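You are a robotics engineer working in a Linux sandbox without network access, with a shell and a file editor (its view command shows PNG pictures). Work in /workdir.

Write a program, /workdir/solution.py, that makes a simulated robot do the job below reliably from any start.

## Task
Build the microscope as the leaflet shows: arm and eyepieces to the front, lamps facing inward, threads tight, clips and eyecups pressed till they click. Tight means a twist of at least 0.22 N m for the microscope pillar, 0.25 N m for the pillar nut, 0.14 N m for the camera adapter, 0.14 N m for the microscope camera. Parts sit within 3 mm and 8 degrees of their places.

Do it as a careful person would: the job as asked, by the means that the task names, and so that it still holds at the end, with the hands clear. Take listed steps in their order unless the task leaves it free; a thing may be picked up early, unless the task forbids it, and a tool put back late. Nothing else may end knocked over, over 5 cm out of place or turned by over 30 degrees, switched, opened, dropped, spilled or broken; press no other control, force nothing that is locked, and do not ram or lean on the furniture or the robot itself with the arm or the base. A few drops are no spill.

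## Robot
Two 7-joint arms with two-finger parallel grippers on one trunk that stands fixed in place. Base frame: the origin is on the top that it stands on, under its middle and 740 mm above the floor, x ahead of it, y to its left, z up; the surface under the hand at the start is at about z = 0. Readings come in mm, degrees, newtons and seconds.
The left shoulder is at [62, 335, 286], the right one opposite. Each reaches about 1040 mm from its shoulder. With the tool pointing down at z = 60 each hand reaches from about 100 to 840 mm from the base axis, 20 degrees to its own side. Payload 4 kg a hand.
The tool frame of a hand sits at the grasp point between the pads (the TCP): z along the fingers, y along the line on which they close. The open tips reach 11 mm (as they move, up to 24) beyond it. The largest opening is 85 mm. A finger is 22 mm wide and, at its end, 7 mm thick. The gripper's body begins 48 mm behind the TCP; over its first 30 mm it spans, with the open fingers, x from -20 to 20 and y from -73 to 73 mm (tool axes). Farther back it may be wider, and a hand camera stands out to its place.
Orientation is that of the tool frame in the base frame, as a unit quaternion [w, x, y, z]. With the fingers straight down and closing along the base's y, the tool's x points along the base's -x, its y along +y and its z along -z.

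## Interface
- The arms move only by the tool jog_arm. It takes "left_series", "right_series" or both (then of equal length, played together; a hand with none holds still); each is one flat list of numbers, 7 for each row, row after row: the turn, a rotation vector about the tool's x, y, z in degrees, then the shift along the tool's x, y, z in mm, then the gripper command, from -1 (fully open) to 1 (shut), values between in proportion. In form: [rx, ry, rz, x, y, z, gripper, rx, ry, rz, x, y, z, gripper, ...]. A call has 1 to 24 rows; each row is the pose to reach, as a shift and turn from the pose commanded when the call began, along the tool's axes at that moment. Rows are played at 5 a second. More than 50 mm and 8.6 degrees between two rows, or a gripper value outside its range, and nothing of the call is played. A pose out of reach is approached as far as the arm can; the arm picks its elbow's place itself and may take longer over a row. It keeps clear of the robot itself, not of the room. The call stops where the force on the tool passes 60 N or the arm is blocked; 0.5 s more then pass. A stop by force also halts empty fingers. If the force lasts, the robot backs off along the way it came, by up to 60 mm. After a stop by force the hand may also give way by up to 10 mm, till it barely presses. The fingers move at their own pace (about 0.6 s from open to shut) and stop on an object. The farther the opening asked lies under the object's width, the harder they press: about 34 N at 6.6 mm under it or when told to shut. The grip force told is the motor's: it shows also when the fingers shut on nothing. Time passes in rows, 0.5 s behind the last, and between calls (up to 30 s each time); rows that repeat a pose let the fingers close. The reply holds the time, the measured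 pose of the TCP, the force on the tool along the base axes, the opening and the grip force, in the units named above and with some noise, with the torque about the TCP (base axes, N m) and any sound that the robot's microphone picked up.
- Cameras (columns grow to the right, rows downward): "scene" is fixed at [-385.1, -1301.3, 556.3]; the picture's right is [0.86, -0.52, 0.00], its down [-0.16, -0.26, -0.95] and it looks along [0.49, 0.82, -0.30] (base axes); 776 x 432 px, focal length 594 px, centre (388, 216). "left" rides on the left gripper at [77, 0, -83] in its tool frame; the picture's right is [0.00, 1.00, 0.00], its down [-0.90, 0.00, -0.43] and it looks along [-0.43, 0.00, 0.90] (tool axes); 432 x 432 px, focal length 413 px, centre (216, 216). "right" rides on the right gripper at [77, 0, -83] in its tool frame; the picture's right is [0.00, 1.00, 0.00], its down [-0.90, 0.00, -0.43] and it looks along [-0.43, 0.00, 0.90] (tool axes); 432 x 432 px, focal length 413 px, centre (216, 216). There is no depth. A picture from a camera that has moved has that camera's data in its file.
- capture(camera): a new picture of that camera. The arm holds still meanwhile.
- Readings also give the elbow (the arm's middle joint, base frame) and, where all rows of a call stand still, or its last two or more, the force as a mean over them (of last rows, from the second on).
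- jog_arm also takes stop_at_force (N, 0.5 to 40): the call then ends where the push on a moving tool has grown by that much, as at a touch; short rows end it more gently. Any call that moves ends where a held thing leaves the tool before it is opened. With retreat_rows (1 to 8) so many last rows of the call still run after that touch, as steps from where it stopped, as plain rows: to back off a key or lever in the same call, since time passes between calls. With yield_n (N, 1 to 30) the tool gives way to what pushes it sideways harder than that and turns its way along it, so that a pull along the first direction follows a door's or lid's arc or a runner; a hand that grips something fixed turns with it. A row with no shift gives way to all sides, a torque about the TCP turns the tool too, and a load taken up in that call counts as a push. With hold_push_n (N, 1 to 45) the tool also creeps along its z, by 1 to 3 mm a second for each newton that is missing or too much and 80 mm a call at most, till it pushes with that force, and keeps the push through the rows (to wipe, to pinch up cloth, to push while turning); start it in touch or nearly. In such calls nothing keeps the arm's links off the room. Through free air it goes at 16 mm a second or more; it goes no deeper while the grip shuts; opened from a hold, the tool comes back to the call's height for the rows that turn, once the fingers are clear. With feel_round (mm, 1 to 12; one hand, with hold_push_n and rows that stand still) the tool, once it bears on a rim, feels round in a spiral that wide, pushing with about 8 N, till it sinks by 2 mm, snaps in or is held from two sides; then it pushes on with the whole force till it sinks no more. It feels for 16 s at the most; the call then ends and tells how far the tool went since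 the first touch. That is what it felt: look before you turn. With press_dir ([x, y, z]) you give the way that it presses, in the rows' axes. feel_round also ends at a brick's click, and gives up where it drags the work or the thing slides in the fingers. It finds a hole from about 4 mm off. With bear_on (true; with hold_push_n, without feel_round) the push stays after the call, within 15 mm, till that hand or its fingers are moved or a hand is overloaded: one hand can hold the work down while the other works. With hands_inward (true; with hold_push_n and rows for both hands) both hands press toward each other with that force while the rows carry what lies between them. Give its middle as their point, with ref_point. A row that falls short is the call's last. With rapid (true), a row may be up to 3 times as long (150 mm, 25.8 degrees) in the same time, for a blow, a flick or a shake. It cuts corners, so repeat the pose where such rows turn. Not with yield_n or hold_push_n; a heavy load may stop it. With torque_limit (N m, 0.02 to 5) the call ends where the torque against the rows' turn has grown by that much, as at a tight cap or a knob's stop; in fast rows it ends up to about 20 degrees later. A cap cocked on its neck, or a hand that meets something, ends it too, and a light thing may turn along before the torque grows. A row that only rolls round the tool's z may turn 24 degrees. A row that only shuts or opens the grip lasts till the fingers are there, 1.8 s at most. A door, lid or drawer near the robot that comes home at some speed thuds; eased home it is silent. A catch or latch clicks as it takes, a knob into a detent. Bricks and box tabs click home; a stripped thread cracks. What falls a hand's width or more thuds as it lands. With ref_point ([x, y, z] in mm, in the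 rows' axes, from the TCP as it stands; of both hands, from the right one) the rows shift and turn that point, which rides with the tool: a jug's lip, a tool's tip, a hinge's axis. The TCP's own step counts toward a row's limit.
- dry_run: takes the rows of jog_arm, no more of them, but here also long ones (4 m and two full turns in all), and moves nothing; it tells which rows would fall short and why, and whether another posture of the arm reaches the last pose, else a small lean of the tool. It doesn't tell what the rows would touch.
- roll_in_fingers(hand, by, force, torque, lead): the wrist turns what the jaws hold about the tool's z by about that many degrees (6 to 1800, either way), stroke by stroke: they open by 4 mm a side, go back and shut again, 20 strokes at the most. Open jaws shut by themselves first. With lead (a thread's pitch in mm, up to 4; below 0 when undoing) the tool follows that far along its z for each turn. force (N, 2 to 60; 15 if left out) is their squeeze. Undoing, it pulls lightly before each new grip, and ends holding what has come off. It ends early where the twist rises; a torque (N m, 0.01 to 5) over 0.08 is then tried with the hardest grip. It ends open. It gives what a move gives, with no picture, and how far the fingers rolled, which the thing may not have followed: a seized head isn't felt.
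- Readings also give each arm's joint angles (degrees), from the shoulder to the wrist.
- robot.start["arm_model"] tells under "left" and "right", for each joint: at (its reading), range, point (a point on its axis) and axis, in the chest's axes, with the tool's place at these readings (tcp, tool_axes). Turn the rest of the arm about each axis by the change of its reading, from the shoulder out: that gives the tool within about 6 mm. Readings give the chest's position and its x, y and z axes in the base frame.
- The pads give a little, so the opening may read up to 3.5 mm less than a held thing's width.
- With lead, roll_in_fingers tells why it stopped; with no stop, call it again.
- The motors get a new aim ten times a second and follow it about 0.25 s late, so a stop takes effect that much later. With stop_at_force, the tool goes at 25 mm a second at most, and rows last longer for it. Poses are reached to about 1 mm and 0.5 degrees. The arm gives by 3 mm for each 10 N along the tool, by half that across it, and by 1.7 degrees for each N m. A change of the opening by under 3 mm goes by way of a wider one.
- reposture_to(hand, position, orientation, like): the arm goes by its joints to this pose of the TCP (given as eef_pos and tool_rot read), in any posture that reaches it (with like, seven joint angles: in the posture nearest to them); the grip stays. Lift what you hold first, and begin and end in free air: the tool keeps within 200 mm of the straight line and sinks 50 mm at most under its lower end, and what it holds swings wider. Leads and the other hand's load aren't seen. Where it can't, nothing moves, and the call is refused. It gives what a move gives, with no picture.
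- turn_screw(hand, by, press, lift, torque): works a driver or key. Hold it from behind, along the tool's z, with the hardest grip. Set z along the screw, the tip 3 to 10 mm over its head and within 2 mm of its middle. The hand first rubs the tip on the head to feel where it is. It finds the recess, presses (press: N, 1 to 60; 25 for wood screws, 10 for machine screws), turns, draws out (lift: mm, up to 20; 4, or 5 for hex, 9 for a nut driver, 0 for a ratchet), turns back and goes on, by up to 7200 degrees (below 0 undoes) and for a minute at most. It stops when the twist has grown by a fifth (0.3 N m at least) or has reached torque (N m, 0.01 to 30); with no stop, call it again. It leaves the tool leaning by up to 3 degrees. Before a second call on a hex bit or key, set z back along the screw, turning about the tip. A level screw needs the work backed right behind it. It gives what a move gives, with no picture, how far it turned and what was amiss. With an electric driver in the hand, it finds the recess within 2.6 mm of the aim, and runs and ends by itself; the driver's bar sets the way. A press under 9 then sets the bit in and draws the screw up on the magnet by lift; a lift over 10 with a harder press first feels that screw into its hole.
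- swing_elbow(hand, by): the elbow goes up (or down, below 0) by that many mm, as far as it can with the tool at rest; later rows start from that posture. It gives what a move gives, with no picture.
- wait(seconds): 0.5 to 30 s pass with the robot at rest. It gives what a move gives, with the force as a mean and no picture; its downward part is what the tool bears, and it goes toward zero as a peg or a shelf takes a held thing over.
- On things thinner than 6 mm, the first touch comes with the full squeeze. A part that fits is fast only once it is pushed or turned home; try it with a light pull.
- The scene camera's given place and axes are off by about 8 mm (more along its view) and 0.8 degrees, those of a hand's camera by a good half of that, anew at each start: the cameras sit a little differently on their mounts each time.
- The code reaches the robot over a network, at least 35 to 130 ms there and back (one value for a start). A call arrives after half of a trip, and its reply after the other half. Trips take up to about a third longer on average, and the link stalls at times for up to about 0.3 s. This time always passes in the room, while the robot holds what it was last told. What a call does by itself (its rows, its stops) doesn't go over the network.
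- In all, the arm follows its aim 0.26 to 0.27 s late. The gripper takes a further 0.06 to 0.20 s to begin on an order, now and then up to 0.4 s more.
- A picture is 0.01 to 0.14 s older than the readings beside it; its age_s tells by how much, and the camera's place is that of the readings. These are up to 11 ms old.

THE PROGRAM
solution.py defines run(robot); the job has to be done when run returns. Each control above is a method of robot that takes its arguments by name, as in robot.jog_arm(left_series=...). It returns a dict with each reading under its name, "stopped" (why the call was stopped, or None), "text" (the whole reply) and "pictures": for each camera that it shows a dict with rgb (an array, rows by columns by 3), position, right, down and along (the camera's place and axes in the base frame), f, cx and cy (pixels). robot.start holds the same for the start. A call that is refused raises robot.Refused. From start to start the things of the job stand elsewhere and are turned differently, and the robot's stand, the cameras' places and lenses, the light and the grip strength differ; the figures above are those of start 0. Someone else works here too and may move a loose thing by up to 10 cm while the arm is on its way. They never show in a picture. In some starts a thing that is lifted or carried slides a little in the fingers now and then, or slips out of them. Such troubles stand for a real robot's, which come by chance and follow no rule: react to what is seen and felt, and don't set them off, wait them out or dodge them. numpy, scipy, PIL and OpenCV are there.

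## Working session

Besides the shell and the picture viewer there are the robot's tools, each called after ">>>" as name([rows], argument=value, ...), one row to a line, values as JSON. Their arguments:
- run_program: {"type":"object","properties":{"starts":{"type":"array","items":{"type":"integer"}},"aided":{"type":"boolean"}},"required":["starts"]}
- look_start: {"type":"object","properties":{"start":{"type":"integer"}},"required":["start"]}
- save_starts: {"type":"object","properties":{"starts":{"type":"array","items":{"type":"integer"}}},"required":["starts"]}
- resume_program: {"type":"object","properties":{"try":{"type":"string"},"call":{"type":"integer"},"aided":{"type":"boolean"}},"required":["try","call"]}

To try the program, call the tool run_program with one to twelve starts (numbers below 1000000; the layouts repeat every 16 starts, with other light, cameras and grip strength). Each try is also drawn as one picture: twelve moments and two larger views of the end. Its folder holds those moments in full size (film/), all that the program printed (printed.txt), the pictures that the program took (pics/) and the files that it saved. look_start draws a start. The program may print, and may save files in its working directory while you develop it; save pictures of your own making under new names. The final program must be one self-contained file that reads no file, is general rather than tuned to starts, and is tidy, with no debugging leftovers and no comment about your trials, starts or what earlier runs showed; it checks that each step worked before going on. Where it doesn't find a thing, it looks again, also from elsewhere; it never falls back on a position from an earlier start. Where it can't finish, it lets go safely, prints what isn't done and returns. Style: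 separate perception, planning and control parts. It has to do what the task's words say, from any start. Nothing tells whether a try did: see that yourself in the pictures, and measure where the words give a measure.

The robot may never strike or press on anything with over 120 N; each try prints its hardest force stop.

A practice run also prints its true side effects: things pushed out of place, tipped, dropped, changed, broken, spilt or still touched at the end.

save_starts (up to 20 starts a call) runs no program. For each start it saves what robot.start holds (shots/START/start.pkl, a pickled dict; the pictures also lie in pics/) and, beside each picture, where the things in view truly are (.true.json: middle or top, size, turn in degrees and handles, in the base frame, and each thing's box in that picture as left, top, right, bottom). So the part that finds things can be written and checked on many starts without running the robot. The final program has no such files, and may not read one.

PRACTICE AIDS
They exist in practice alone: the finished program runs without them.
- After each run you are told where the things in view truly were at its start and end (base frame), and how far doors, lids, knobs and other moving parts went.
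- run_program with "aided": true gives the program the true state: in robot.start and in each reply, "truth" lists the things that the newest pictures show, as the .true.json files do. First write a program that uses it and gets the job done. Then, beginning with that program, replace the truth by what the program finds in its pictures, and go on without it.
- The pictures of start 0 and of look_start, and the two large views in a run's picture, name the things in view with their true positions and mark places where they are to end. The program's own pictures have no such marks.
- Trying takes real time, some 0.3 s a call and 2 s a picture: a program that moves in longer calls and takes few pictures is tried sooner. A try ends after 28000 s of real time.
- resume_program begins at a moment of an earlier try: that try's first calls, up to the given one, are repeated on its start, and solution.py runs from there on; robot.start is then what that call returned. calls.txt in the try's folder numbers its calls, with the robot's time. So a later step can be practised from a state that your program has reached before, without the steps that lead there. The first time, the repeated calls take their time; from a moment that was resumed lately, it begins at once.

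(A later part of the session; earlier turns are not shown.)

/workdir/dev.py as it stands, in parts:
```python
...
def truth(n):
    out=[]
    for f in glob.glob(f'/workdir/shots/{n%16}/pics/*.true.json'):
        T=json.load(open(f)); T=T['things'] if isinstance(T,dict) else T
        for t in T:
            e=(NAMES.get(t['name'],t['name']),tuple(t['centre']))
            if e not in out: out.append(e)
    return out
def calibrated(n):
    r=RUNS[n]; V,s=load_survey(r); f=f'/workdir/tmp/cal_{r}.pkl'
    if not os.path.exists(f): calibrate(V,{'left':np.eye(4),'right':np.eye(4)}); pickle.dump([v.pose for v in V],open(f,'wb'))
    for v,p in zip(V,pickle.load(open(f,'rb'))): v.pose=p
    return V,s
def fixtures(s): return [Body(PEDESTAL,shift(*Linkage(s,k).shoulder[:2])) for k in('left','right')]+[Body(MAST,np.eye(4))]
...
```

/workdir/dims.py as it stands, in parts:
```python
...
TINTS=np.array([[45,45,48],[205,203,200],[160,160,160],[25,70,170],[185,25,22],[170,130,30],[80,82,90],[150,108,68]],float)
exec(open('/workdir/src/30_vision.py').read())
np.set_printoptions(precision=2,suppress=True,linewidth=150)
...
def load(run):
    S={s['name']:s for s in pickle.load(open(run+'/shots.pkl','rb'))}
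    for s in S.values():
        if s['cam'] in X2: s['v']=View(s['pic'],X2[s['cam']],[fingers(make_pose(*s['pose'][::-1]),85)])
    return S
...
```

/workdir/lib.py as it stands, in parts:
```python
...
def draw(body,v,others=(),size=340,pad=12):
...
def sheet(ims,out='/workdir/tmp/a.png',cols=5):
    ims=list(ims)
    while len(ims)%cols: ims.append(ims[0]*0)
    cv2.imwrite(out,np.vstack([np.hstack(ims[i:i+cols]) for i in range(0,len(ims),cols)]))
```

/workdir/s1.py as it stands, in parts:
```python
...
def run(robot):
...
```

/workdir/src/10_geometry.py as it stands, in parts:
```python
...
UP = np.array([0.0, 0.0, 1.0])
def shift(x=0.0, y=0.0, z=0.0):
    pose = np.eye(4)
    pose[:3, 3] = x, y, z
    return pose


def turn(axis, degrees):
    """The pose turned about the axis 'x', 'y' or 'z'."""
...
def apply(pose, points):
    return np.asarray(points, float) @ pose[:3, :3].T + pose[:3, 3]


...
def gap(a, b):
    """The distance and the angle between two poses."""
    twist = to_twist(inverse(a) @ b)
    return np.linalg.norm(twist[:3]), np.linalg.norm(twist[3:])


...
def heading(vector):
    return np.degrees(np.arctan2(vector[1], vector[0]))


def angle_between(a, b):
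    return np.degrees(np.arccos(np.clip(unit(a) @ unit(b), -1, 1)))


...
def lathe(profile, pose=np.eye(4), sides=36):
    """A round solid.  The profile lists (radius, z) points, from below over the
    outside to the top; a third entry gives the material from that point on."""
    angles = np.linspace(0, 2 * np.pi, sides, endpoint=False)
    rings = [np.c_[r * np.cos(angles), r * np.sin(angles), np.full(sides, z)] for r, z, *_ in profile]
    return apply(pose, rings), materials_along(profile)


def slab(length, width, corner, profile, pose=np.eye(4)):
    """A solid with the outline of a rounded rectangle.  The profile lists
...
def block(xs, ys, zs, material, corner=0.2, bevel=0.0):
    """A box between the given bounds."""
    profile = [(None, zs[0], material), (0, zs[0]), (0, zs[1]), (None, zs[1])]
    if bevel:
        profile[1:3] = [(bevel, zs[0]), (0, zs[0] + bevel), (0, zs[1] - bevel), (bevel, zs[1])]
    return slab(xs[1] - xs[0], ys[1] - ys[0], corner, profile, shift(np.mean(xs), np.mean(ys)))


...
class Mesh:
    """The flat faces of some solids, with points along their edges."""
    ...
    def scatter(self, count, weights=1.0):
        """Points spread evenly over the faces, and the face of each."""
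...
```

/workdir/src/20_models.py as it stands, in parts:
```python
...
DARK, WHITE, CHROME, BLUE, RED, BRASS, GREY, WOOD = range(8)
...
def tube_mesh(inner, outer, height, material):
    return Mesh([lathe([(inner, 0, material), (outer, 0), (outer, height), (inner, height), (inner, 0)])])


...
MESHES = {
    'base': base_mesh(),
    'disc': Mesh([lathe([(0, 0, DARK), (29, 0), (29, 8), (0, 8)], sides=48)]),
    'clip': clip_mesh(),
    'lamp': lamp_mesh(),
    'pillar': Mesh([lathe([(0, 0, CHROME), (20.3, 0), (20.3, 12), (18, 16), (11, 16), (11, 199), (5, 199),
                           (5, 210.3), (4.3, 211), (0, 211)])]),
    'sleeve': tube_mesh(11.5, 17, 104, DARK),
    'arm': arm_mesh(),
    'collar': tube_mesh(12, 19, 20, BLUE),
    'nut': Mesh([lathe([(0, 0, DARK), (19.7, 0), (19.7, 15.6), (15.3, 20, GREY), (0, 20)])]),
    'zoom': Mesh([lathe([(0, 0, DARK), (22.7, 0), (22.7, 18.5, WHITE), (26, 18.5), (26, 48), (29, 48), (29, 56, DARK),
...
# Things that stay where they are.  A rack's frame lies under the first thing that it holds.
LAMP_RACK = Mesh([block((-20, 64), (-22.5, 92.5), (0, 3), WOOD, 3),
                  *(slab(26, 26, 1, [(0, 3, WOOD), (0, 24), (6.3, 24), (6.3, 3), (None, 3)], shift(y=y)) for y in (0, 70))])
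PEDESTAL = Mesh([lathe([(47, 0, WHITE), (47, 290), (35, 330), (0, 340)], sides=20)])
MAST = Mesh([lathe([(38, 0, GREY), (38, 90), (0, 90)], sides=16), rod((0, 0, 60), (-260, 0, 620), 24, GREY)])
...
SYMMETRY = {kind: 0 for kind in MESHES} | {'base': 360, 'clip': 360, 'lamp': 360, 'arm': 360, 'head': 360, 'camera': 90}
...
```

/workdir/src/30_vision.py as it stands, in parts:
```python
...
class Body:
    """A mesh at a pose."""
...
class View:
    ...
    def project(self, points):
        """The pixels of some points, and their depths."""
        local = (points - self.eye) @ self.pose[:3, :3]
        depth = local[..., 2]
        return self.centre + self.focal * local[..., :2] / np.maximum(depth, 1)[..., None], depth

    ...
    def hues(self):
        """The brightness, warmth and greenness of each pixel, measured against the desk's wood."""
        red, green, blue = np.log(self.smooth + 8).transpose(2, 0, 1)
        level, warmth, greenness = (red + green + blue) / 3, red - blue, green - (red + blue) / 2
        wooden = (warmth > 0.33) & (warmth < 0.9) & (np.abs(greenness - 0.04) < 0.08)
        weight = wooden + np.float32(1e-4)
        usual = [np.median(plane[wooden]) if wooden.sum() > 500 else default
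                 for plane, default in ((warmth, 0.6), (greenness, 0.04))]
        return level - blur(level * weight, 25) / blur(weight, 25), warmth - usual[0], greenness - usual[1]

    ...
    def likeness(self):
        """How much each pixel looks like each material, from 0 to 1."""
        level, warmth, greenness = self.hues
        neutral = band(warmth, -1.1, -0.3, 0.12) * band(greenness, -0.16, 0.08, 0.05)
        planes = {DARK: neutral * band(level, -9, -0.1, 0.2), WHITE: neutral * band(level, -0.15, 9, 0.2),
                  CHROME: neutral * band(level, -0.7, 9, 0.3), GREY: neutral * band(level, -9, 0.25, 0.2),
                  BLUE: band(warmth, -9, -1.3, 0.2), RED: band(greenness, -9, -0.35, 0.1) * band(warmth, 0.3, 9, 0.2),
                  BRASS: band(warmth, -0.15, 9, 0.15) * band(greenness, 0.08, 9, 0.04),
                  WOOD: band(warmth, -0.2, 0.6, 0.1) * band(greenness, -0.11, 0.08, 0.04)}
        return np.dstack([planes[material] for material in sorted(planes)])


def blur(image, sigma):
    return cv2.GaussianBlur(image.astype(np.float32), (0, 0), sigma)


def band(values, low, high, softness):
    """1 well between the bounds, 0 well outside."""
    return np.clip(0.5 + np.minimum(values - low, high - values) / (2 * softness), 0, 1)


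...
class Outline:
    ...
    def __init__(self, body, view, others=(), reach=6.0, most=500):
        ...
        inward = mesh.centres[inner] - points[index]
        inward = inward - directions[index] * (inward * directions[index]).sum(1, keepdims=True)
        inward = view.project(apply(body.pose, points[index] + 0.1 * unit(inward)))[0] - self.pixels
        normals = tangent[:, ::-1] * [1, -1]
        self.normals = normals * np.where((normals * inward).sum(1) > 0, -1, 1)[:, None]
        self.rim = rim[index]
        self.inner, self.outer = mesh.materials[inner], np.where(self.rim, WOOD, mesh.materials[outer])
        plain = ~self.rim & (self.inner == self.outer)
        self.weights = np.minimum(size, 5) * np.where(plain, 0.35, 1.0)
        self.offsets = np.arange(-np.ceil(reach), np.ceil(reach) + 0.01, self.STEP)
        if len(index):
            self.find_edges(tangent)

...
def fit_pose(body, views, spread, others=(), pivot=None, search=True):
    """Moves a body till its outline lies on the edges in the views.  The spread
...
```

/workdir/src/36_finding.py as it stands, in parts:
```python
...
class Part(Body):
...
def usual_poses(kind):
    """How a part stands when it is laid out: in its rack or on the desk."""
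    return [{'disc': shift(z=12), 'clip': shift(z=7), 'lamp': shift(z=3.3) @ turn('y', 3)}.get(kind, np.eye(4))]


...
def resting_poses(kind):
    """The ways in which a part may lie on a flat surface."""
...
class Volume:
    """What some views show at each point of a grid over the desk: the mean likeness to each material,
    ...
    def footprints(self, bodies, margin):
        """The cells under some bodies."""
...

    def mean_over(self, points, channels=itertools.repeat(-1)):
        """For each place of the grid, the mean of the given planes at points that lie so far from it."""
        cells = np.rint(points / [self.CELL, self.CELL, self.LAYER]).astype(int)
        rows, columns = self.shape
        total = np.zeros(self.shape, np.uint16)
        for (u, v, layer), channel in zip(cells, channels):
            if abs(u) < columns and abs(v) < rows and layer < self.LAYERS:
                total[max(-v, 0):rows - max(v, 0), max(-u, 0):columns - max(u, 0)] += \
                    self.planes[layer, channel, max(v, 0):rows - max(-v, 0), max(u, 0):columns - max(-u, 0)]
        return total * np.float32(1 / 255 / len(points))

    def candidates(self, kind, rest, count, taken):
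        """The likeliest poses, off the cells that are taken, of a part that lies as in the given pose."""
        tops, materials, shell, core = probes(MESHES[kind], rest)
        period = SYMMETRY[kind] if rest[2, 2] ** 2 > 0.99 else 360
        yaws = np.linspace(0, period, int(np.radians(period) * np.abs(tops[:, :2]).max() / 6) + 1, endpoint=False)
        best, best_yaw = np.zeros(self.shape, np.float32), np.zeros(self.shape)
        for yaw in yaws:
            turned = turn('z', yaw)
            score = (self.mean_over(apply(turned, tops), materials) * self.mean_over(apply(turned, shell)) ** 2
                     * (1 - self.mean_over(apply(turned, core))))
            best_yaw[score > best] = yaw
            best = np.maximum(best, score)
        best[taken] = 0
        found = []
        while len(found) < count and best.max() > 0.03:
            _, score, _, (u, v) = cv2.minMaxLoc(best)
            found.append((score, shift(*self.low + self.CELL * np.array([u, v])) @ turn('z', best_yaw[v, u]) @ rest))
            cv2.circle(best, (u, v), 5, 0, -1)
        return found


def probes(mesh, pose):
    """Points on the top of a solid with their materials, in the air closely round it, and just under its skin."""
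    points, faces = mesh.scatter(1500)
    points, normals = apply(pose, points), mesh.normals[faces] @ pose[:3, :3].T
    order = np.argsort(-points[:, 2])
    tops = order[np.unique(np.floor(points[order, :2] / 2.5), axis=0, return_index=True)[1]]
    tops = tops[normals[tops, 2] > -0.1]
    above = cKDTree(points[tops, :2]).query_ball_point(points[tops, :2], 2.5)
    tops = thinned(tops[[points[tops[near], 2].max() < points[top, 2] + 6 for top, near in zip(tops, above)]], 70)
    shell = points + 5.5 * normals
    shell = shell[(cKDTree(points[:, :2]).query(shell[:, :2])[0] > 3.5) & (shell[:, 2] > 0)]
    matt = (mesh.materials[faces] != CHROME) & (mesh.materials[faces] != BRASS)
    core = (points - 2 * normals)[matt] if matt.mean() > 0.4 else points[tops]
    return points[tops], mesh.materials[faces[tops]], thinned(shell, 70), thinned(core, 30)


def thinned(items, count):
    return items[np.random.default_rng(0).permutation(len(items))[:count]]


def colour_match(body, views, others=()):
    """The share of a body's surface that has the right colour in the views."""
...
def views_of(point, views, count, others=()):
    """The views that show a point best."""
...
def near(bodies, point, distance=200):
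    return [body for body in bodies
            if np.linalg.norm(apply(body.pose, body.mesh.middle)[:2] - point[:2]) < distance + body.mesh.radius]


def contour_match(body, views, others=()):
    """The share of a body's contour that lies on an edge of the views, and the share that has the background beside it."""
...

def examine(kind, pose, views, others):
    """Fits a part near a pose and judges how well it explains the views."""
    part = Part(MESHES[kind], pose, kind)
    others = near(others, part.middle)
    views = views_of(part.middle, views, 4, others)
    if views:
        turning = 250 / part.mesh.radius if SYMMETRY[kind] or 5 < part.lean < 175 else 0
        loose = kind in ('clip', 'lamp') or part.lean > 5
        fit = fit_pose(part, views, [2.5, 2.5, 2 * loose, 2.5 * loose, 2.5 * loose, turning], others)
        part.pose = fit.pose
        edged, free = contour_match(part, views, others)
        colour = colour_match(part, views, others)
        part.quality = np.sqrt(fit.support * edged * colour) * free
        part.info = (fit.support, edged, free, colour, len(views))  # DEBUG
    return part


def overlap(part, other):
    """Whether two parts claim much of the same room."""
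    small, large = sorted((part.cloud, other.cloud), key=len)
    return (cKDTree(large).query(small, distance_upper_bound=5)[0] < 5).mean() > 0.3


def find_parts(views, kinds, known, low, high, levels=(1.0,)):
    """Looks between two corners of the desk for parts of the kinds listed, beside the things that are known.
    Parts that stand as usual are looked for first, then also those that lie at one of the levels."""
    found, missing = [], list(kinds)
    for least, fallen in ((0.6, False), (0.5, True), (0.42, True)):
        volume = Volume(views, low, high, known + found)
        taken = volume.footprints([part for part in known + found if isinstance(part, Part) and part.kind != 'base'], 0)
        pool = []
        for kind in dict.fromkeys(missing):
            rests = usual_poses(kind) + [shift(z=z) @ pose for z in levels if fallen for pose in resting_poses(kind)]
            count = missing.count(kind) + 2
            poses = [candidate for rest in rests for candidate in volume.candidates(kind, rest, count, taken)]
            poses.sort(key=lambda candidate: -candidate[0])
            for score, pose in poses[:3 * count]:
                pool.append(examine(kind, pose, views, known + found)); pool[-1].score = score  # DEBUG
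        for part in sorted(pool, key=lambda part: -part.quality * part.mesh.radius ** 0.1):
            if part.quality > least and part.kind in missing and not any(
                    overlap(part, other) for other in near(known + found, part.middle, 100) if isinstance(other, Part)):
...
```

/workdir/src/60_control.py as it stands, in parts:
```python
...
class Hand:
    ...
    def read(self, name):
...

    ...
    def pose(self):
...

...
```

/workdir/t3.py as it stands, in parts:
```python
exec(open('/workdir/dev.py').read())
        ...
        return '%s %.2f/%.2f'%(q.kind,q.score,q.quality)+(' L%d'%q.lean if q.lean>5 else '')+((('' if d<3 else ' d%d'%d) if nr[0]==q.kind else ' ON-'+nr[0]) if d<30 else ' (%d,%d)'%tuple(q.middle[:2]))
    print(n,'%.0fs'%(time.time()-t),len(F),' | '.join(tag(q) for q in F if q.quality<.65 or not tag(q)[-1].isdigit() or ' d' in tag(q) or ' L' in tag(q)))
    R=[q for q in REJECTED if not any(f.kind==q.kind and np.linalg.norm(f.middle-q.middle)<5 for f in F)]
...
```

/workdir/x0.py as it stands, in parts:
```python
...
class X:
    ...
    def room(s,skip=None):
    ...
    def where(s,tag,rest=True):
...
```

View /workdir/tmp/a.png

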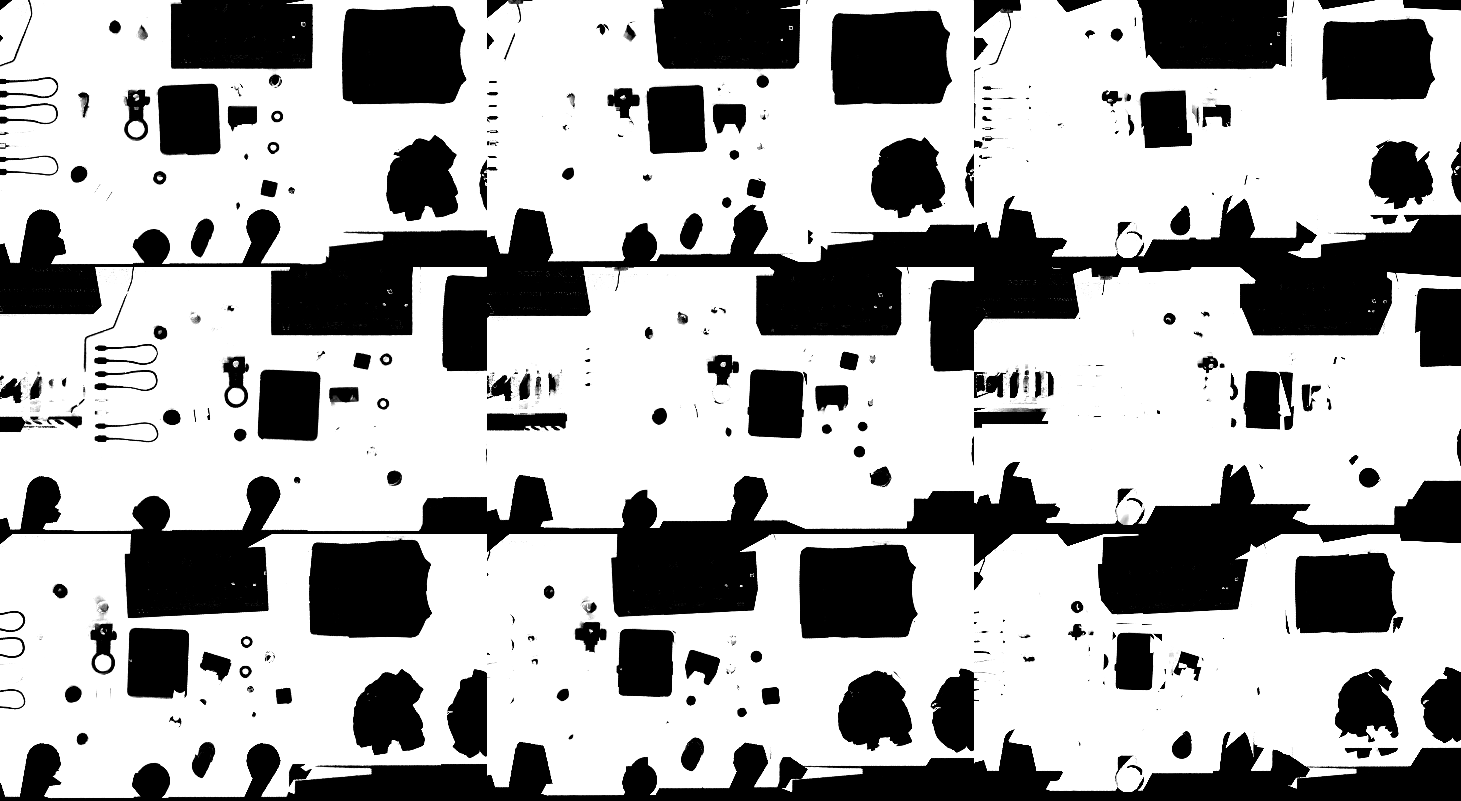

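```bash
cd /workdir && cat > tmp/t.py <<'E'
exec(open('/workdir/dev.py').read())
ims=[]
def crop(v,img,c,r,size=180):
    p,d=v.project(np.array(c,float)); k=size/2/(r*v.focal/d)
    return cv2.warpAffine(img,np.array([[k,0,size/2-k*p[0]],[0,k,size/2-k*p[1]]]),(size,size),flags=cv2.INTER_CUBIC)
for n,kk in [(0,'sleeve'),(4,'sleeve'),(4,'pillar'),(5,'lamp'),(7,'lamp')]:
    V,s=calibrated(n); c=[c for k,c in truth(n) if k==kk][0]
    for v in views_of(np.array(c),V,4):
        r=100 if kk=='pillar' else 50
        ims+= [crop(v,v.rgb[...,::-1].copy(),c,r),crop(v,(v.likeness[...,[WHITE,WOOD,DARK]]*255).astype(np.uint8),c,r)]
sheet(ims,cols=8)
E
python3 tmp/t.py
```

```text
(no output)
```

View /workdir/tmp/a.png

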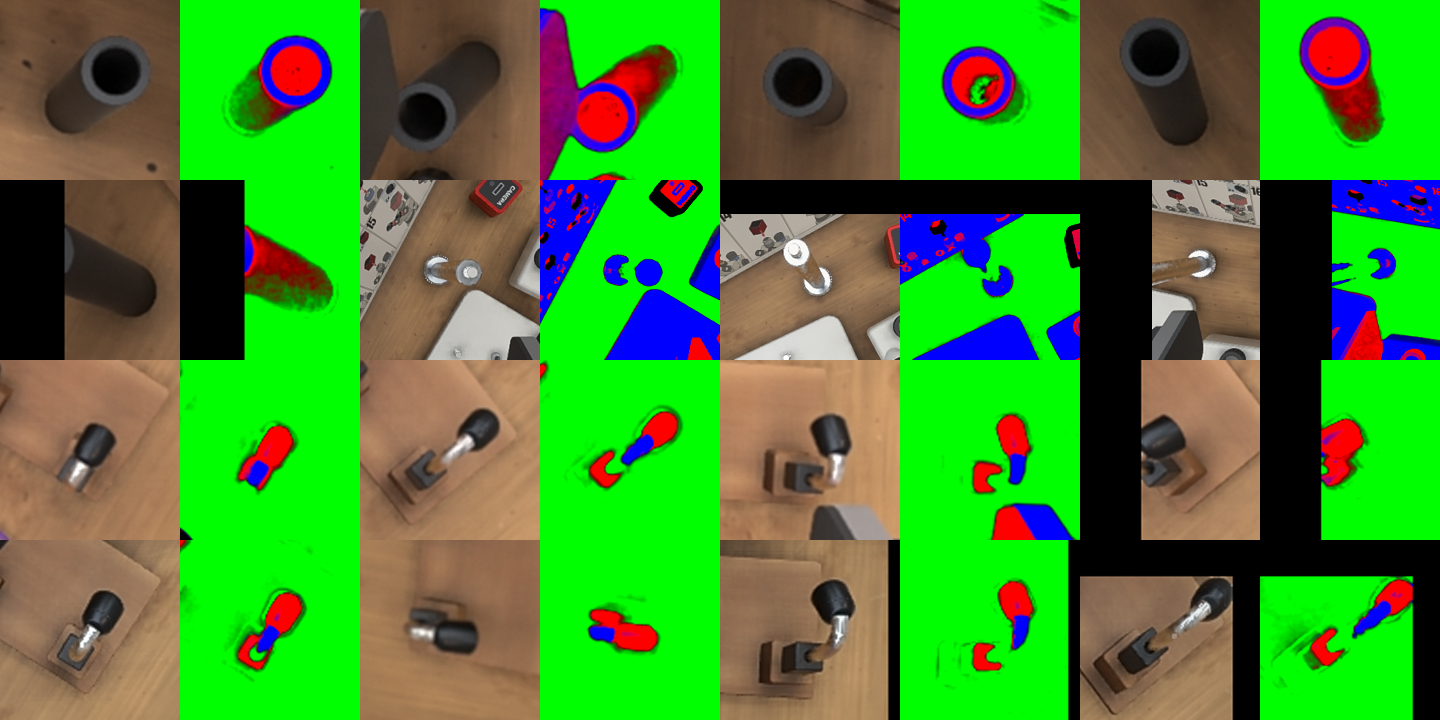

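```bash
cd /workdir && python3 - <<'E'
s=open('/workdir/src/30_vision.py').read()
s=s.replace("blur(level * weight, 25) / blur(weight, 25)","blur(level * weight, 50) / blur(weight, 50)")
s=s.replace('''        neutral = band(warmth, -1.1, -0.3, 0.12) * band(greenness, -0.16, 0.08, 0.05)
        planes = {DARK: neutral * band(level, -9, -0.1, 0.2), WHITE: neutral * band(level, -0.15, 9, 0.2),''','''        glow = warmth + 0.15 * np.minimum(level, 0)
        neutral = band(glow, -9, -0.27, 0.1) * band(warmth, -1.1, 9, 0.12) * band(greenness, -0.16, 0.08, 0.05)
        planes = {DARK: neutral * band(level, -9, 0.05, 0.2), WHITE: neutral * band(level, -0.15, 9, 0.2),''')
s=s.replace("band(level, -9, 0.25, 0.2)","band(level, -9, 0.35, 0.2)").replace("WOOD: band(warmth, -0.2, 0.6, 0.1)","WOOD: band(glow, -0.22, 0.6, 0.1)")
open('/workdir/src/30_vision.py','w').write(s)
s=open('/workdir/src/20_models.py').read()
s=s.replace("tube_mesh(11.5, 17, 104, DARK)","tube_mesh(11.5, 17, 104, GREY)")
s=s.replace("Mesh([lathe([(0, 0, DARK), (19.7, 0), (19.7, 15.6), (15.3, 20, GREY), (0, 20)])])","Mesh([lathe([(0, 12, DARK), (5, 12), (5, 0), (19.7, 0), (19.7, 15.6), (15.3, 20, GREY), (0, 20)])])")
open('/workdir/src/20_models.py','w').write(s)
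s=open('/workdir/src/36_finding.py').read()
s=s.replace("        tops, materials, shell, core = probes(MESHES[kind], rest)","        patches, shell, core = probes(MESHES[kind], rest)")
s=s.replace("np.abs(tops[:, :2]).max() / 6","np.abs(shell[:, :2]).max() / 7")
s=s.replace('''            score = (self.mean_over(apply(turned, tops), materials) * self.mean_over(apply(turned, shell)) ** 2
                     * (1 - self.mean_over(apply(turned, core))))
''','''            score = self.mean_over(apply(turned, shell)) ** 2 * (1 - 0.8 * self.mean_over(apply(turned, core)))
            for material, points in patches:
                score *= self.mean_over(apply(turned, points), material) ** (1 / len(patches))
''')
s=s.replace('''def mean_over(self, points, channels=itertools.repeat(-1)):
        """For each place of the grid, the mean of the given planes at points that lie so far from it."""''','''def mean_over(self, points, channel=-1):
        """For each place of the grid, the mean of a plane at points that lie so far from it."""''')
s=s.replace("for (u, v, layer), channel in zip(cells, channels):","for u, v, layer in cells:")
a=s.index("def probes("); b=s.index("def thinned(")
s=s[:a]+'''def probes(mesh, pose):
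    """Patches of points on the top of a solid with their materials, points in the air round it, and points in it."""
    points, faces = mesh.scatter(2000)
    points, normals = apply(pose, points), mesh.normals[faces] @ pose[:3, :3].T
    materials, plan = mesh.materials[faces], cKDTree(points[:, :2])
    cover = np.array([points[close, 2].max() for close in plan.query_ball_point(points[:, :2], 2)])
    top = (normals[:, 2] > 0.45) & (cover < points[:, 2] + 4)
    upper = points[:, 2] > points[top, 2].max() - 25
    patches = [(material, points[top & (materials == material) & (upper == high)])
               for material in set(materials) for high in (True, False)]
    patches = [(material, thinned(patch, 30)) for material, patch in patches if len(patch) > 0.08 * top.sum()]
    free = np.all([plan.query((points + distance * normals)[:, :2])[0] > 3.5 for distance in (5.5, 25)], axis=0)
    shell = points + 5.5 * normals
    return patches, thinned(shell[free & (shell[:, 2] > 0)], 70), thinned((points - 2 * normals)[top], 30)


'''+s[b:]
open('/workdir/src/36_finding.py','w').write(s)
E
cat > tmp/t.py <<'E'
exec(open('/workdir/dev.py').read())
out=[]
for n in map(int,sys.argv[1:]):
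    V,s=calibrated(n); T=truth(n); fx=fixtures(s); o=[]
    vol=Volume(V,(-60,-1000),np.array((740,460)),fx); taken=np.zeros(vol.shape,bool)
    for k in MESHES:
        rests=usual_poses(k)+([shift(z=1)@p for p in resting_poses(k)] if k in('clip','lamp') else [])
        C=[vol.candidates(k,r,12,taken) for r in rests]
        for kk,c in T:
            if kk==k:
                hits=[(j,i,sc,cc[0][0]) for i,cc in enumerate(C) for j,(sc,p) in enumerate(cc) if np.linalg.norm(apply(p,MESHES[k].middle)-c)<7]
                if not hits: o.append(k+' NONE')
                else:
                    j,i,sc,top=min(hits)
                    if j>(k in('clip','lamp','eyepiece','eyecup')) or sc<.3: o.append('%s r%d#%d %.2f/%.2f'%(k,i,j,sc,top))
    print(n,' | '.join(o))
E
export OMP_NUM_THREADS=1; time (python3 tmp/t.py 0 1 2 3 4 5 6 7 >tmp/o1 & python3 tmp/t.py 8 9 10 11 12 13 14 15 >tmp/o2; wait); cat tmp/o1 tmp/o2
```

```text
0 zoom NONE | relay r0#0 0.25/0.25
1 pillar r0#1 0.42/0.45 | relay r0#0 0.30/0.30 | eyepiece r0#2 0.75/0.86
2 eyepiece r0#2 0.71/0.80
3 pillar r0#1 0.42/0.44 | zoom r0#1 0.42/0.42 | eyepiece r0#2 0.75/0.89
4 lamp r0#4 0.46/0.62 | relay r0#0 0.20/0.20 | eyepiece r0#2 0.79/0.80
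5 pillar r0#1 0.37/0.44
6 pillar r0#1 0.37/0.42
7 clip r3#10 0.71/0.74 | pillar r0#1 0.43/0.48
8 clip NONE | pillar r0#1 0.47/0.50 | zoom r0#5 0.36/0.49 | eyepiece r0#2 0.82/0.94
9 pillar r0#1 0.45/0.46
10 pillar r0#1 0.42/0.55 | eyepiece r0#2 0.80/0.85
11 pillar r0#1 0.33/0.35 | eyepiece r0#2 0.79/0.85
12 zoom NONE | relay r0#1 0.04/0.04 | eyepiece r0#2 0.77/0.86
13 clip NONE
14 clip NONE | pillar r0#1 0.41/0.48 | eyepiece r0#2 0.70/0.92
15 zoom NONE
real	2m28.828s
user	4m41.032s
sys	0m9.288s
```

```bash
cd /workdir && python3 - <<'E'
s=open('/workdir/src/36_finding.py').read()
s=s.replace('''    top = (normals[:, 2] > 0.45) & (cover < points[:, 2] + 4)
''','''    order = np.argsort(-points[:, 2])
    highest = order[np.unique(np.floor(points[order, :2] / 2), axis=0, return_index=True)[1]]
    top = np.isin(np.arange(len(points)), highest) & (normals[:, 2] > -0.1) & (cover < points[:, 2] + 4)
''')
s=s.replace("thinned((points - 2 * normals)[top], 30)","thinned(points[top] - 2 * UP, 30)")
open('/workdir/src/36_finding.py','w').write(s)
E
export OMP_NUM_THREADS=1; time (python3 tmp/t.py 0 4 5 7 >tmp/o1 & python3 tmp/t.py 8 12 13 14 >tmp/o2; wait); cat tmp/o1 tmp/o2
cat > tmp/v.py <<'E'
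exec(open('/workdir/dev.py').read())
P=pickle.load(open('tmp/pool_0.pkl','rb'))+pickle.load(open('tmp/pool_8.pkl','rb')); ims=[]
for n,k,r in [(10,'lamp',3),(13,'lamp',None),(14,'clip',3)]:
    V,s=calibrated(n); c=[p for p in P if p[0]==n and p[1]==k and (p[2]==r or r is None and p[2]>1)]; p=max(c,key=lambda p:p[7][0]*p[7][2])
    b=Body(MESHES[k],p[5]); print(p[7],p[5][2]); ims+=[draw(b,v,size=360) for v in views_of(p[6],V,4)]
sheet(ims,cols=4)
E
python3 tmp/v.py
```

```text
0 sleeve r0#2 0.58/0.63 | zoom NONE | relay r0#0 0.22/0.22
4 lamp NONE | relay r0#0 0.20/0.20 | eyepiece r0#2 0.68/0.76
5 lamp r0#2 0.42/0.53 | eyepiece r0#2 0.64/0.72
7 clip r3#2 0.66/0.68 | lamp r0#2 0.45/0.51 | eyepiece r0#2 0.67/0.76
8 clip NONE | lamp NONE | lamp r0#4 0.41/0.49 | pillar r0#1 0.44/0.45 | zoom r0#1 0.40/0.44 | eyepiece r0#2 0.75/0.94
12 zoom NONE | relay NONE | eyepiece r0#2 0.70/0.86
13 clip r3#9 0.48/0.69 | eyepiece r0#2 0.72/0.75
14 clip r3#5 0.52/0.66 | pillar r0#1 0.43/0.46 | relay r0#0 0.30/0.30 | adapter r0#1 0.57/0.60 | eyepiece r0#2 0.62/0.91
(np.float64(0.5458429625751412), np.float64(0.5867783731952959), np.float64(0.6545829603833769), np.float64(0.7668530200647693), 4) [ 0.02  1.    0.01 10.43]
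(np.float64(0.6540764839709143), np.float64(0.6957451434920098), np.float64(0.6903973305180661), np.float64(0.7081099822436266), 4) [ 0.02  1.    0.01 10.75]
(np.float64(0.7163976176089363), np.float64(0.7447341585482574), np.float64(0.965207824708894), np.float64(0.8490957383974921), 4) [0.05 1.   0.01 8.22]
real	1m22.854s
user	2m32.548s
sys	0m8.587s
```

View /workdir/tmp/a.png

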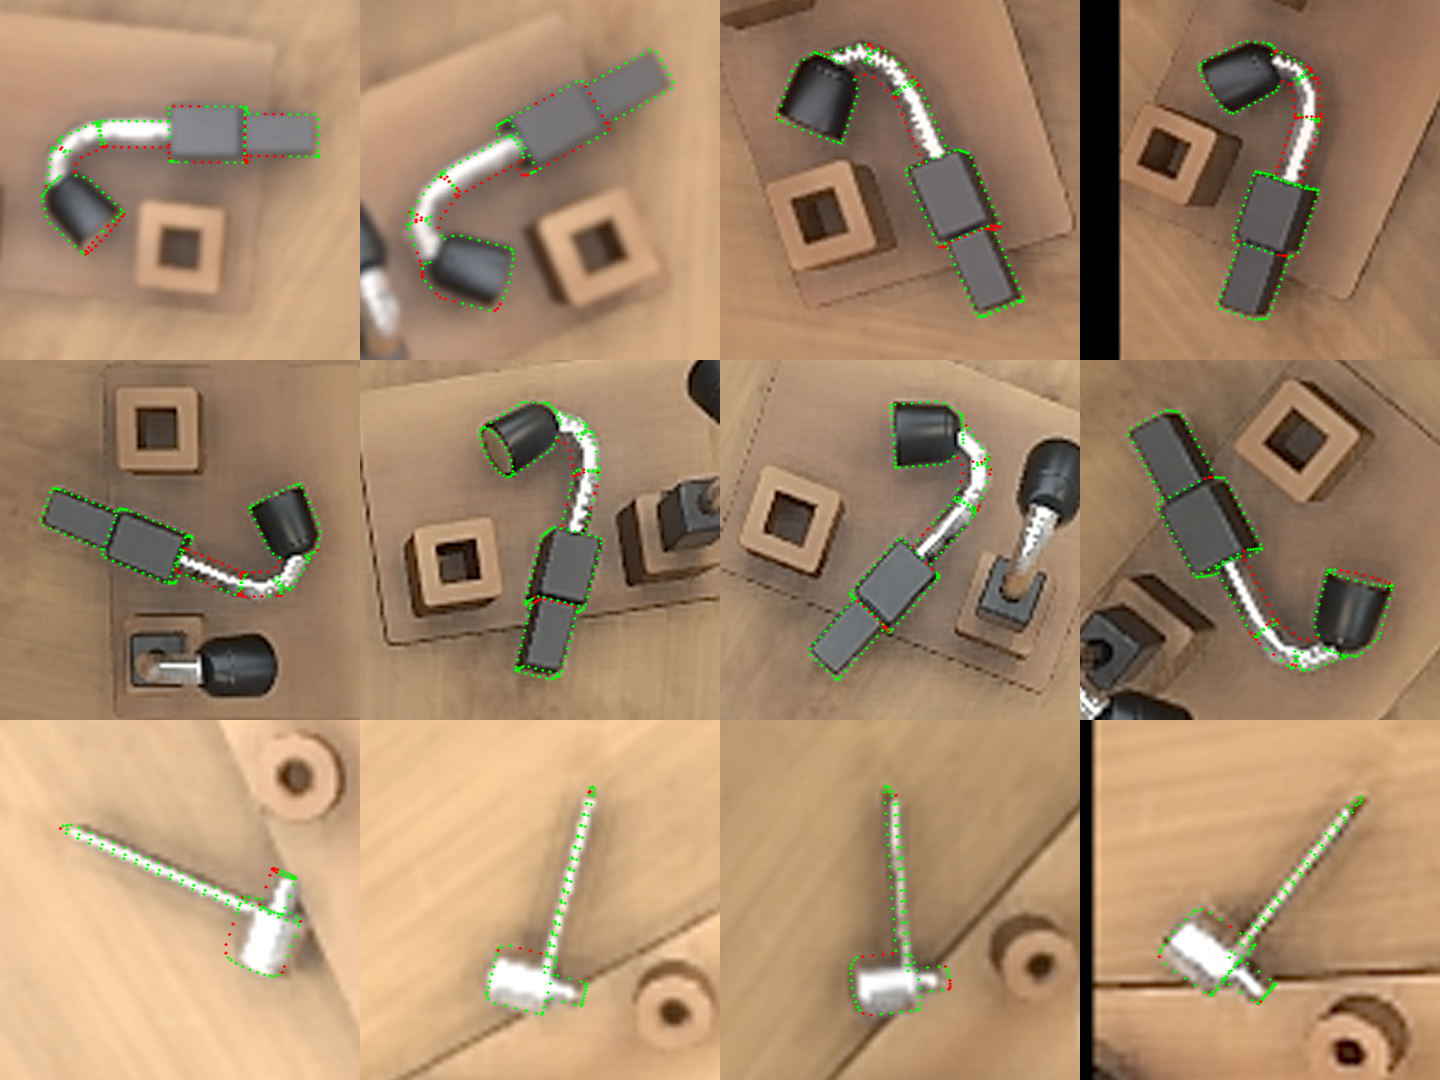

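```bash
cd /workdir && python3 - <<'E'
s=open('/workdir/src/30_vision.py').read()
s=s.replace('''        self.weights = np.minimum(size, 5) * np.where(plain, 0.35, 1.0)
''','''        mirror = (self.inner == CHROME) & (mesh.normals[inner] @ body.pose[2, :3] < 0.3)
        self.weights = np.minimum(size, 5) * np.where(plain | mirror, 0.35, 1.0)
''')
open('/workdir/src/30_vision.py','w').write(s)
s=open('/workdir/src/20_models.py').read()
s=s.replace("PEDESTAL =","""DISC_RACK = Mesh([block((-34, 34), (-34, 127), (0, 3), WOOD, 3), lathe([(20, 3, WOOD), (20, 12), (0, 12)]),
                  *(lathe([(7.5, 3, WOOD), (7.5, 15), (2.8, 15), (2.8, 7), (0, 7)], shift(-18, y), 16) for y in (68, 110))])
PEDESTAL =""")
open('/workdir/src/20_models.py','w').write(s)
s=open('/workdir/src/36_finding.py').read()
a=s.index("def examine("); 
s=s[:a]+'''def examine(kind, pose, views, others):
    """Fits a part near a pose and judges how well it explains the views."""
    part = Part(MESHES[kind], pose, kind)
    others = near(others, part.middle)
    views = views_of(part.middle, views, 4, others)
    turning = 250 / part.mesh.radius if SYMMETRY[kind] or 5 < part.lean < 175 else 0
    loose = kind in ('clip', 'lamp') or part.lean > 5
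    if kind == 'lamp' and part.lean < 10:
        others = others + [Body(SOCKET, shift(*pose[:2, 3]) @ turn('z', heading(pose[:3, 0])))]
    for _ in range(2 if views else 0):
        fit = fit_pose(part, views, [2.5, 2.5, 2 * loose, 2.5 * loose, 2.5 * loose, turning], others)
        moved, part.pose = gap(part.pose, fit.pose), fit.pose
        edged, free = contour_match(part, views, others)
        part.quality = np.sqrt(fit.support * edged * free * colour_match(part, views, others))
        if part.quality < 0.2 or (moved[0] < 3 and moved[1] < turning + 1):
            break
    return part


def overlap(part, other):
    """Whether two parts claim much of the same room."""
    small, large = sorted((part.cloud, other.cloud), key=len)
    return (cKDTree(large).query(small, distance_upper_bound=4)[0] < 4).mean() > 0.3


def find_parts(views, kinds, known, low, high, levels=(1.0,)):
    """Looks between two corners of the desk for parts of the kinds listed, beside the things that are known.
    Parts that stand as usual are looked for first, then also those that lie at one of the levels."""
    found, missing = [], list(kinds)
    for least, fallen in ((0.58, False), (0.48, False), (0.36, True)):
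        parts = [body for body in known + found if isinstance(body, Part)]
        volume = Volume(views, low, high, known + found)
        taken = volume.footprints([part for part in parts if part.kind != 'base'], 0)
        pool = []
        for kind in dict.fromkeys(missing):
            rests = usual_poses(kind) + [shift(z=z) @ pose for z in levels if fallen for pose in resting_poses(kind)]
            candidates = [candidate for rest in rests for candidate in volume.candidates(kind, rest, 15, taken)]
            wanted = missing.count(kind)
            for score, pose in sorted(candidates, key=lambda candidate: -candidate[0])[:40 if fallen else 8]:
                pool.append(examine(kind, pose, views, known + found))
                pool[-1].score = score  # DEBUG
                wanted -= pool[-1].quality > 0.62 and not any(overlap(pool[-1], part) for part in pool[:-1] if part.quality > 0.62)
                if not wanted:
                    break
        for part in sorted(pool, key=lambda part: -part.quality * part.mesh.radius ** 0.1 * (1 if part.lean < 135 else 0.75)):
            if (part.quality > least + 0.12 * (part.kind == 'clip') and part.kind in missing
                    and not any(overlap(part, other) for other in near(parts + found, part.middle, 100))):
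                found.append(part)
                missing.remove(part.kind)
            elif part.quality > .35: REJECTED.append(part)  # DEBUG
        print('  round', least, missing, end='')  # DEBUG
        if not missing:
            break
    return found
REJECTED = []  # DEBUG
'''
open('/workdir/src/36_finding.py','w').write(s)
s=open('/workdir/src/20_models.py').read()
a=s.index("LAMP_RACK ="); b=s.index("DISC_RACK =")
s=s[:a]+'''SOCKET_SOLID = (26, 26, 1, [(0, 3, WOOD), (0, 24), (6.3, 24), (6.3, 3), (None, 3)])
SOCKET = Mesh([slab(*SOCKET_SOLID)])
LAMP_RACK = Mesh([block((-20, 64), (-22.5, 92.5), (0, 3), WOOD, 3), slab(*SOCKET_SOLID), slab(*SOCKET_SOLID, shift(y=70))])
'''+s[b:]
open('/workdir/src/20_models.py','w').write(s)
E
sed -i 's/q.quality<.65 or not tag(q)\[-1\].isdigit()/q.quality<.52 or "ON-" in tag(q)/' t3.py
export OMP_NUM_THREADS=1; time (python3 t3.py 0 1 2 3 4 5 6 7 >tmp/o1 & python3 t3.py 8 9 10 11 12 13 14 15 >tmp/o2; wait); cat tmp/o1 tmp/o2 | sed "s/'//g"
```

```text
  round 0.58 [base, lamp, pillar, sleeve, collar, zoom, relay, adapter, camera, eyecup]  round 0.48 [base, lamp, zoom, relay]  round 0.36 [zoom]0 103s 19 pillar 0.36/0.50 | sleeve 0.58/0.52 | eyecup 0.99/0.52 | lamp 0.36/0.51 L90 | base 0.82/0.42 | relay 0.22/0.47
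    rej 
  round 0.58 [pillar, collar, camera]  round 0.48 []1 32s 20 pillar 0.47/0.52
    rej 
  round 0.58 [pillar, collar, relay, eyecup]  round 0.48 []2 34s 20 
    rej 
  round 0.58 [base, pillar, collar, relay, eyecup, eyecup]  round 0.48 [base]  round 0.36 []3 59s 20 pillar 0.48/0.50 | eyecup 0.95/0.51 (322,-786) | base 0.83/0.47
    rej 
  round 0.58 [lamp, pillar, sleeve, collar, relay, eyecup, eyecup]  round 0.48 [lamp, eyecup]  round 0.36 []4 50s 20 pillar 0.38/0.49 | eyecup 0.95/0.52 (329,-690) | relay 0.20/0.52 | collar 0.73/0.50 | eyecup 0.92/0.44 (462,-698)
    rej 
  round 0.58 [base, pillar, collar, relay, eyecup, eyecup]  round 0.48 [base, eyecup]  round 0.36 []5 66s 20 collar 0.63/0.50 | base 0.84/0.46 | eyecup 0.98/0.46 (294,-620)
    rej 
  round 0.58 [base, pillar, collar, relay, eyecup]  round 0.48 [base]  round 0.36 []6 65s 20 eyecup 0.94/0.51 | collar 0.66/0.50 (117,47) | base 0.86/0.47
    rej 
  round 0.58 [clip, pillar, sleeve, collar, adapter, camera, eyepiece, eyecup, eyecup]  round 0.48 [clip]  round 0.36 []7 53s 20 pillar 0.29/0.48 | eyecup 0.94/0.51 (262,-696) | adapter 0.42/0.48 (36,-479) | clip 0.66/0.59 L90
    rej clip 0.66/0.52 L89 (212,132) | clip 0.57/0.50 L90 (175,130) | clip 0.47/0.44 L89 (214,133) | clip 0.47/0.40 L11 (214,141)
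  round 0.58 [base, clip, lamp, pillar, collar, eyecup]  round 0.48 [clip, pillar]  round 0.36 []8 74s 20 base 0.81/0.48 | eyecup 0.94/0.52 (271,-823) | pillar 0.40/0.48 | clip 0.62/0.54 L91 (210,-18)
    rej clip 0.65/0.50 L89 (174,-19) | clip 0.53/0.50 L90 (173,-20) | clip 0.54/0.35 (489,-903) | clip 0.54/0.35 (489,-903)
  round 0.58 [lamp, lamp, pillar, collar, eyecup]  round 0.48 [lamp]  round 0.36 []9 52s 20 lamp 0.63/0.54 L89
    rej lamp 0.33/0.36 L77 d13
  round 0.58 [base, lamp, pillar, collar]  round 0.48 [lamp]  round 0.36 []10 58s 20 collar 0.67/0.49 | lamp 0.68/0.45 L89
    rej 
  round 0.58 [pillar, eyecup, eyecup]  round 0.48 [eyecup]  round 0.36 []11 37s 20 eyecup 0.98/0.48 (320,-264)
    rej 
  round 0.58 [base, clip, lamp, pillar, collar, zoom, relay, eyecup]  round 0.48 [clip, lamp, zoom, relay]  round 0.36 [zoom, relay]12 69s 18 pillar 0.38/0.52 | base 0.78/0.50 | clip 0.53/0.69 L90 (240,84) | lamp 0.61/0.48 L91 (413,299)
    rej clip 0.48/0.36 (538,-350) | clip 0.48/0.36 (538,-350)
  round 0.58 [base, clip, lamp, collar, eyecup]  round 0.48 [clip, lamp]  round 0.36 []13 60s 20 base 0.76/0.48 | clip 0.48/0.69 L92 | lamp 0.63/0.58 L89
    rej clip 0.57/0.52 L90 (260,33) | clip 0.69/0.51 L89 (225,28) | clip 0.53/0.50 L90 (223,28) | clip 0.49/0.39 (416,-397)
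  round 0.58 [base, clip, pillar, collar, eyecup]  round 0.48 [clip]  round 0.36 []14 50s 20 base 0.83/0.49 | clip 0.52/0.56 L90 d3
    rej clip 0.66/0.51 L89 (211,232) | clip 0.66/0.51 L89 (174,229) | clip 0.54/0.49 L90 (173,229) | clip 0.46/0.44 L11 (489,-278)
  round 0.58 [base, collar, zoom, relay, eyecup]  round 0.48 [zoom]  round 0.36 [zoom]15 58s 19 base 0.77/0.49 | eyecup 0.98/0.50 (327,-276)
    rej 
real	7m46.896s
user	14m36.078s
sys	0m30.663s
```

```bash
cd /workdir && cat > tmp/t.py <<'E'
exec(open('/workdir/dev.py').read())
import cProfile,pstats
n=8; V,s=calibrated(n); fx=fixtures(s)
F=[Part(MESHES[k],p,k) for k,p,q in pickle.load(open(f'tmp/parts_{n}.pkl','rb')) if not(k=='clip' and p[2,2]<.5)]
t=time.time(); vol=Volume(V,(-60,-1000),np.array((740,460)),fx+F); print(time.time()-t)
for r in resting_poses('clip'):
    r=shift(z=1)@r; print(r[2]); t=time.time()
    C=vol.candidates('clip',r,40,vol.footprints(F,0)); print(time.time()-t,[(j,round(sc,2),apply(p,MESHES['clip'].middle).round(),round(heading(p[:3,0]))) for j,(sc,p) in enumerate(C) if np.linalg.norm(apply(p,MESHES['clip'].middle)[:2]-[189,-265])<25],C[0][0])
    for sc,p in C:
        if np.linalg.norm(apply(p,MESHES['clip'].middle)[:2]-[189,-265])<15: q=examine('clip',p,V,fx+F); print('   ',q.quality,q.middle)
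cProfile.run("[examine('clip',p,V,fx+F) for sc,p in C[:10]]",'tmp/prof'); pstats.Stats('tmp/prof').sort_stats('tottime').print_stats(8)
E
OMP_NUM_THREADS=1 python3 tmp/t.py | cut -c1-260
```

```text
7.609776258468628
[0.21 0.   0.98 1.5 ]
0.48154735565185547 [] 0.6490181088447571
[ 0.05 -1.    0.    6.99]
0.34735584259033203 [] 0.5296542644500732
[0.05 1.   0.   6.99]
0.35378170013427734 [(27, 0.42, array([ 189., -266.,    6.]), 25)] 0.6458221077919006
    0.4671581887807951 [ 193.28 -263.47    5.94]
Mon Dec 21 21:40:50 2026    tmp/prof

         162853 function calls in 0.947 seconds

   Ordered by: internal time
   List reduced from 208 to 8 due to restriction <8>

   ncalls  tottime  percall  cumtime  percall filename:lineno(function)
       11    0.141    0.013    0.210    0.019 /workdir/src/30_vision.py:261(search_twist)
      417    0.140    0.000    0.411    0.001 /workdir/src/30_vision.py:51(hidden)
    14822    0.115    0.000    0.115    0.000 {method 'reduce' of 'numpy.ufunc' objects}
     2336    0.054    0.000    0.055    0.000 /workdir/src/30_vision.py:34(project)
      152    0.052    0.000    0.136    0.001 /workdir/src/30_vision.py:180(find_edges)
     4348    0.048    0.000    0.050    0.000 /workdir/src/10_geometry.py:35(apply)
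      152    0.036    0.000    0.490    0.003 /workdir/src/30_vision.py:144(__init__)
```

```bash
cd /workdir && cat > src/38_racks.py <<'E'


def find_racks(parts, views):
    """The racks, found from the parts that stand in them."""
    lamps, discs, clips = ([part.pose for part in parts if part.kind == kind and part.lean < 8 and part.pose[2, 3] > least]
                           for kind, least in (('lamp', 1.5), ('disc', 8), ('clip', 5)))
    guesses = [(LAMP_RACK, [level_pose(lamp) @ shift(y=-y) for lamp in lamps for y in SOCKETS]),
               (DISC_RACK, [shift(*disc[:2, 3]) @ turn('z', heading(clip[:2, 3] - disc[:2, 3]) - heading(post))
                            for disc in discs for clip in clips for post in POSTS])]
    racks = []
    for mesh, poses in guesses:
        fits = [fit_pose(Body(mesh, pose), views_of(pose[:3, 3], views, 4), [1, 1, 0, 0, 0, 1.5],
                         near(parts, pose[:3, 3]), pivot=pose) for pose in poses]
        if fits:
            racks.append(Body(mesh, max(fits, key=lambda fit: fit.support).pose))
            print(np.round([fit.support for fit in fits], 2))  # DEBUG
    return racks
E
python3 - <<'E'
s=open('/workdir/src/20_models.py').read()
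a=s.index("SOCKET_SOLID ="); b=s.index("PEDESTAL =")
s=s[:a]+'''SOCKETS, POSTS = (0, 70), ((18, -68), (18, -110))
SOCKET_SOLID = (26, 26, 1, [(0, 3, WOOD), (0, 24), (6.3, 24), (6.3, 3), (None, 3)])
SOCKET = Mesh([slab(*SOCKET_SOLID)])
LAMP_RACK = Mesh([block((-20, 64), (-22.5, 92.5), (0, 3), WOOD, 3), *(slab(*SOCKET_SOLID, shift(y=y)) for y in SOCKETS)])
DISC_RACK = Mesh([block((-34, 34), (-127, 34), (0, 3), WOOD, 3), lathe([(20, 3, WOOD), (20, 12), (0, 12)]),
                  *(lathe([(7.5, 3, WOOD), (7.5, 15), (2.8, 15), (2.8, 7), (0, 7)], shift(*post), 16) for post in POSTS)])
'''+s[b:]
open('/workdir/src/20_models.py','w').write(s)
s=open('/workdir/src/10_geometry.py').read()
s=s.replace('''def angle_between(''','''def level_pose(pose, z=0.0):
    """The pose set upright at a height, with its heading kept."""
    return shift(*pose[:2, 3], z) @ turn('z', heading(pose[:3, 0]))


def angle_between(''')
open('/workdir/src/10_geometry.py','w').write(s)
E
cat > tmp/t.py <<'E'
exec(open('/workdir/dev.py').read())
ims=[]
for n in (8,10,13):
    V,s=calibrated(n); F=[Part(MESHES[k],p,k) for k,p,q in pickle.load(open(f'tmp/parts_{n}.pkl','rb'))]
    for r in find_racks(F,V): ims+=[draw(r,v,near(F,r.pose[:3,3]),370) for v in views_of(apply(r.pose,r.mesh.middle),V,2)]
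sheet(ims,cols=4)
E
python3 tmp/t.py
```

```text
[0.19 0.53 0.53 0.23]
[0.49 0.5 ]
[0.16 0.56]
[0.43 0.35 0.41 0.43]
[0.68 0.24]
[0.51 0.38]
```

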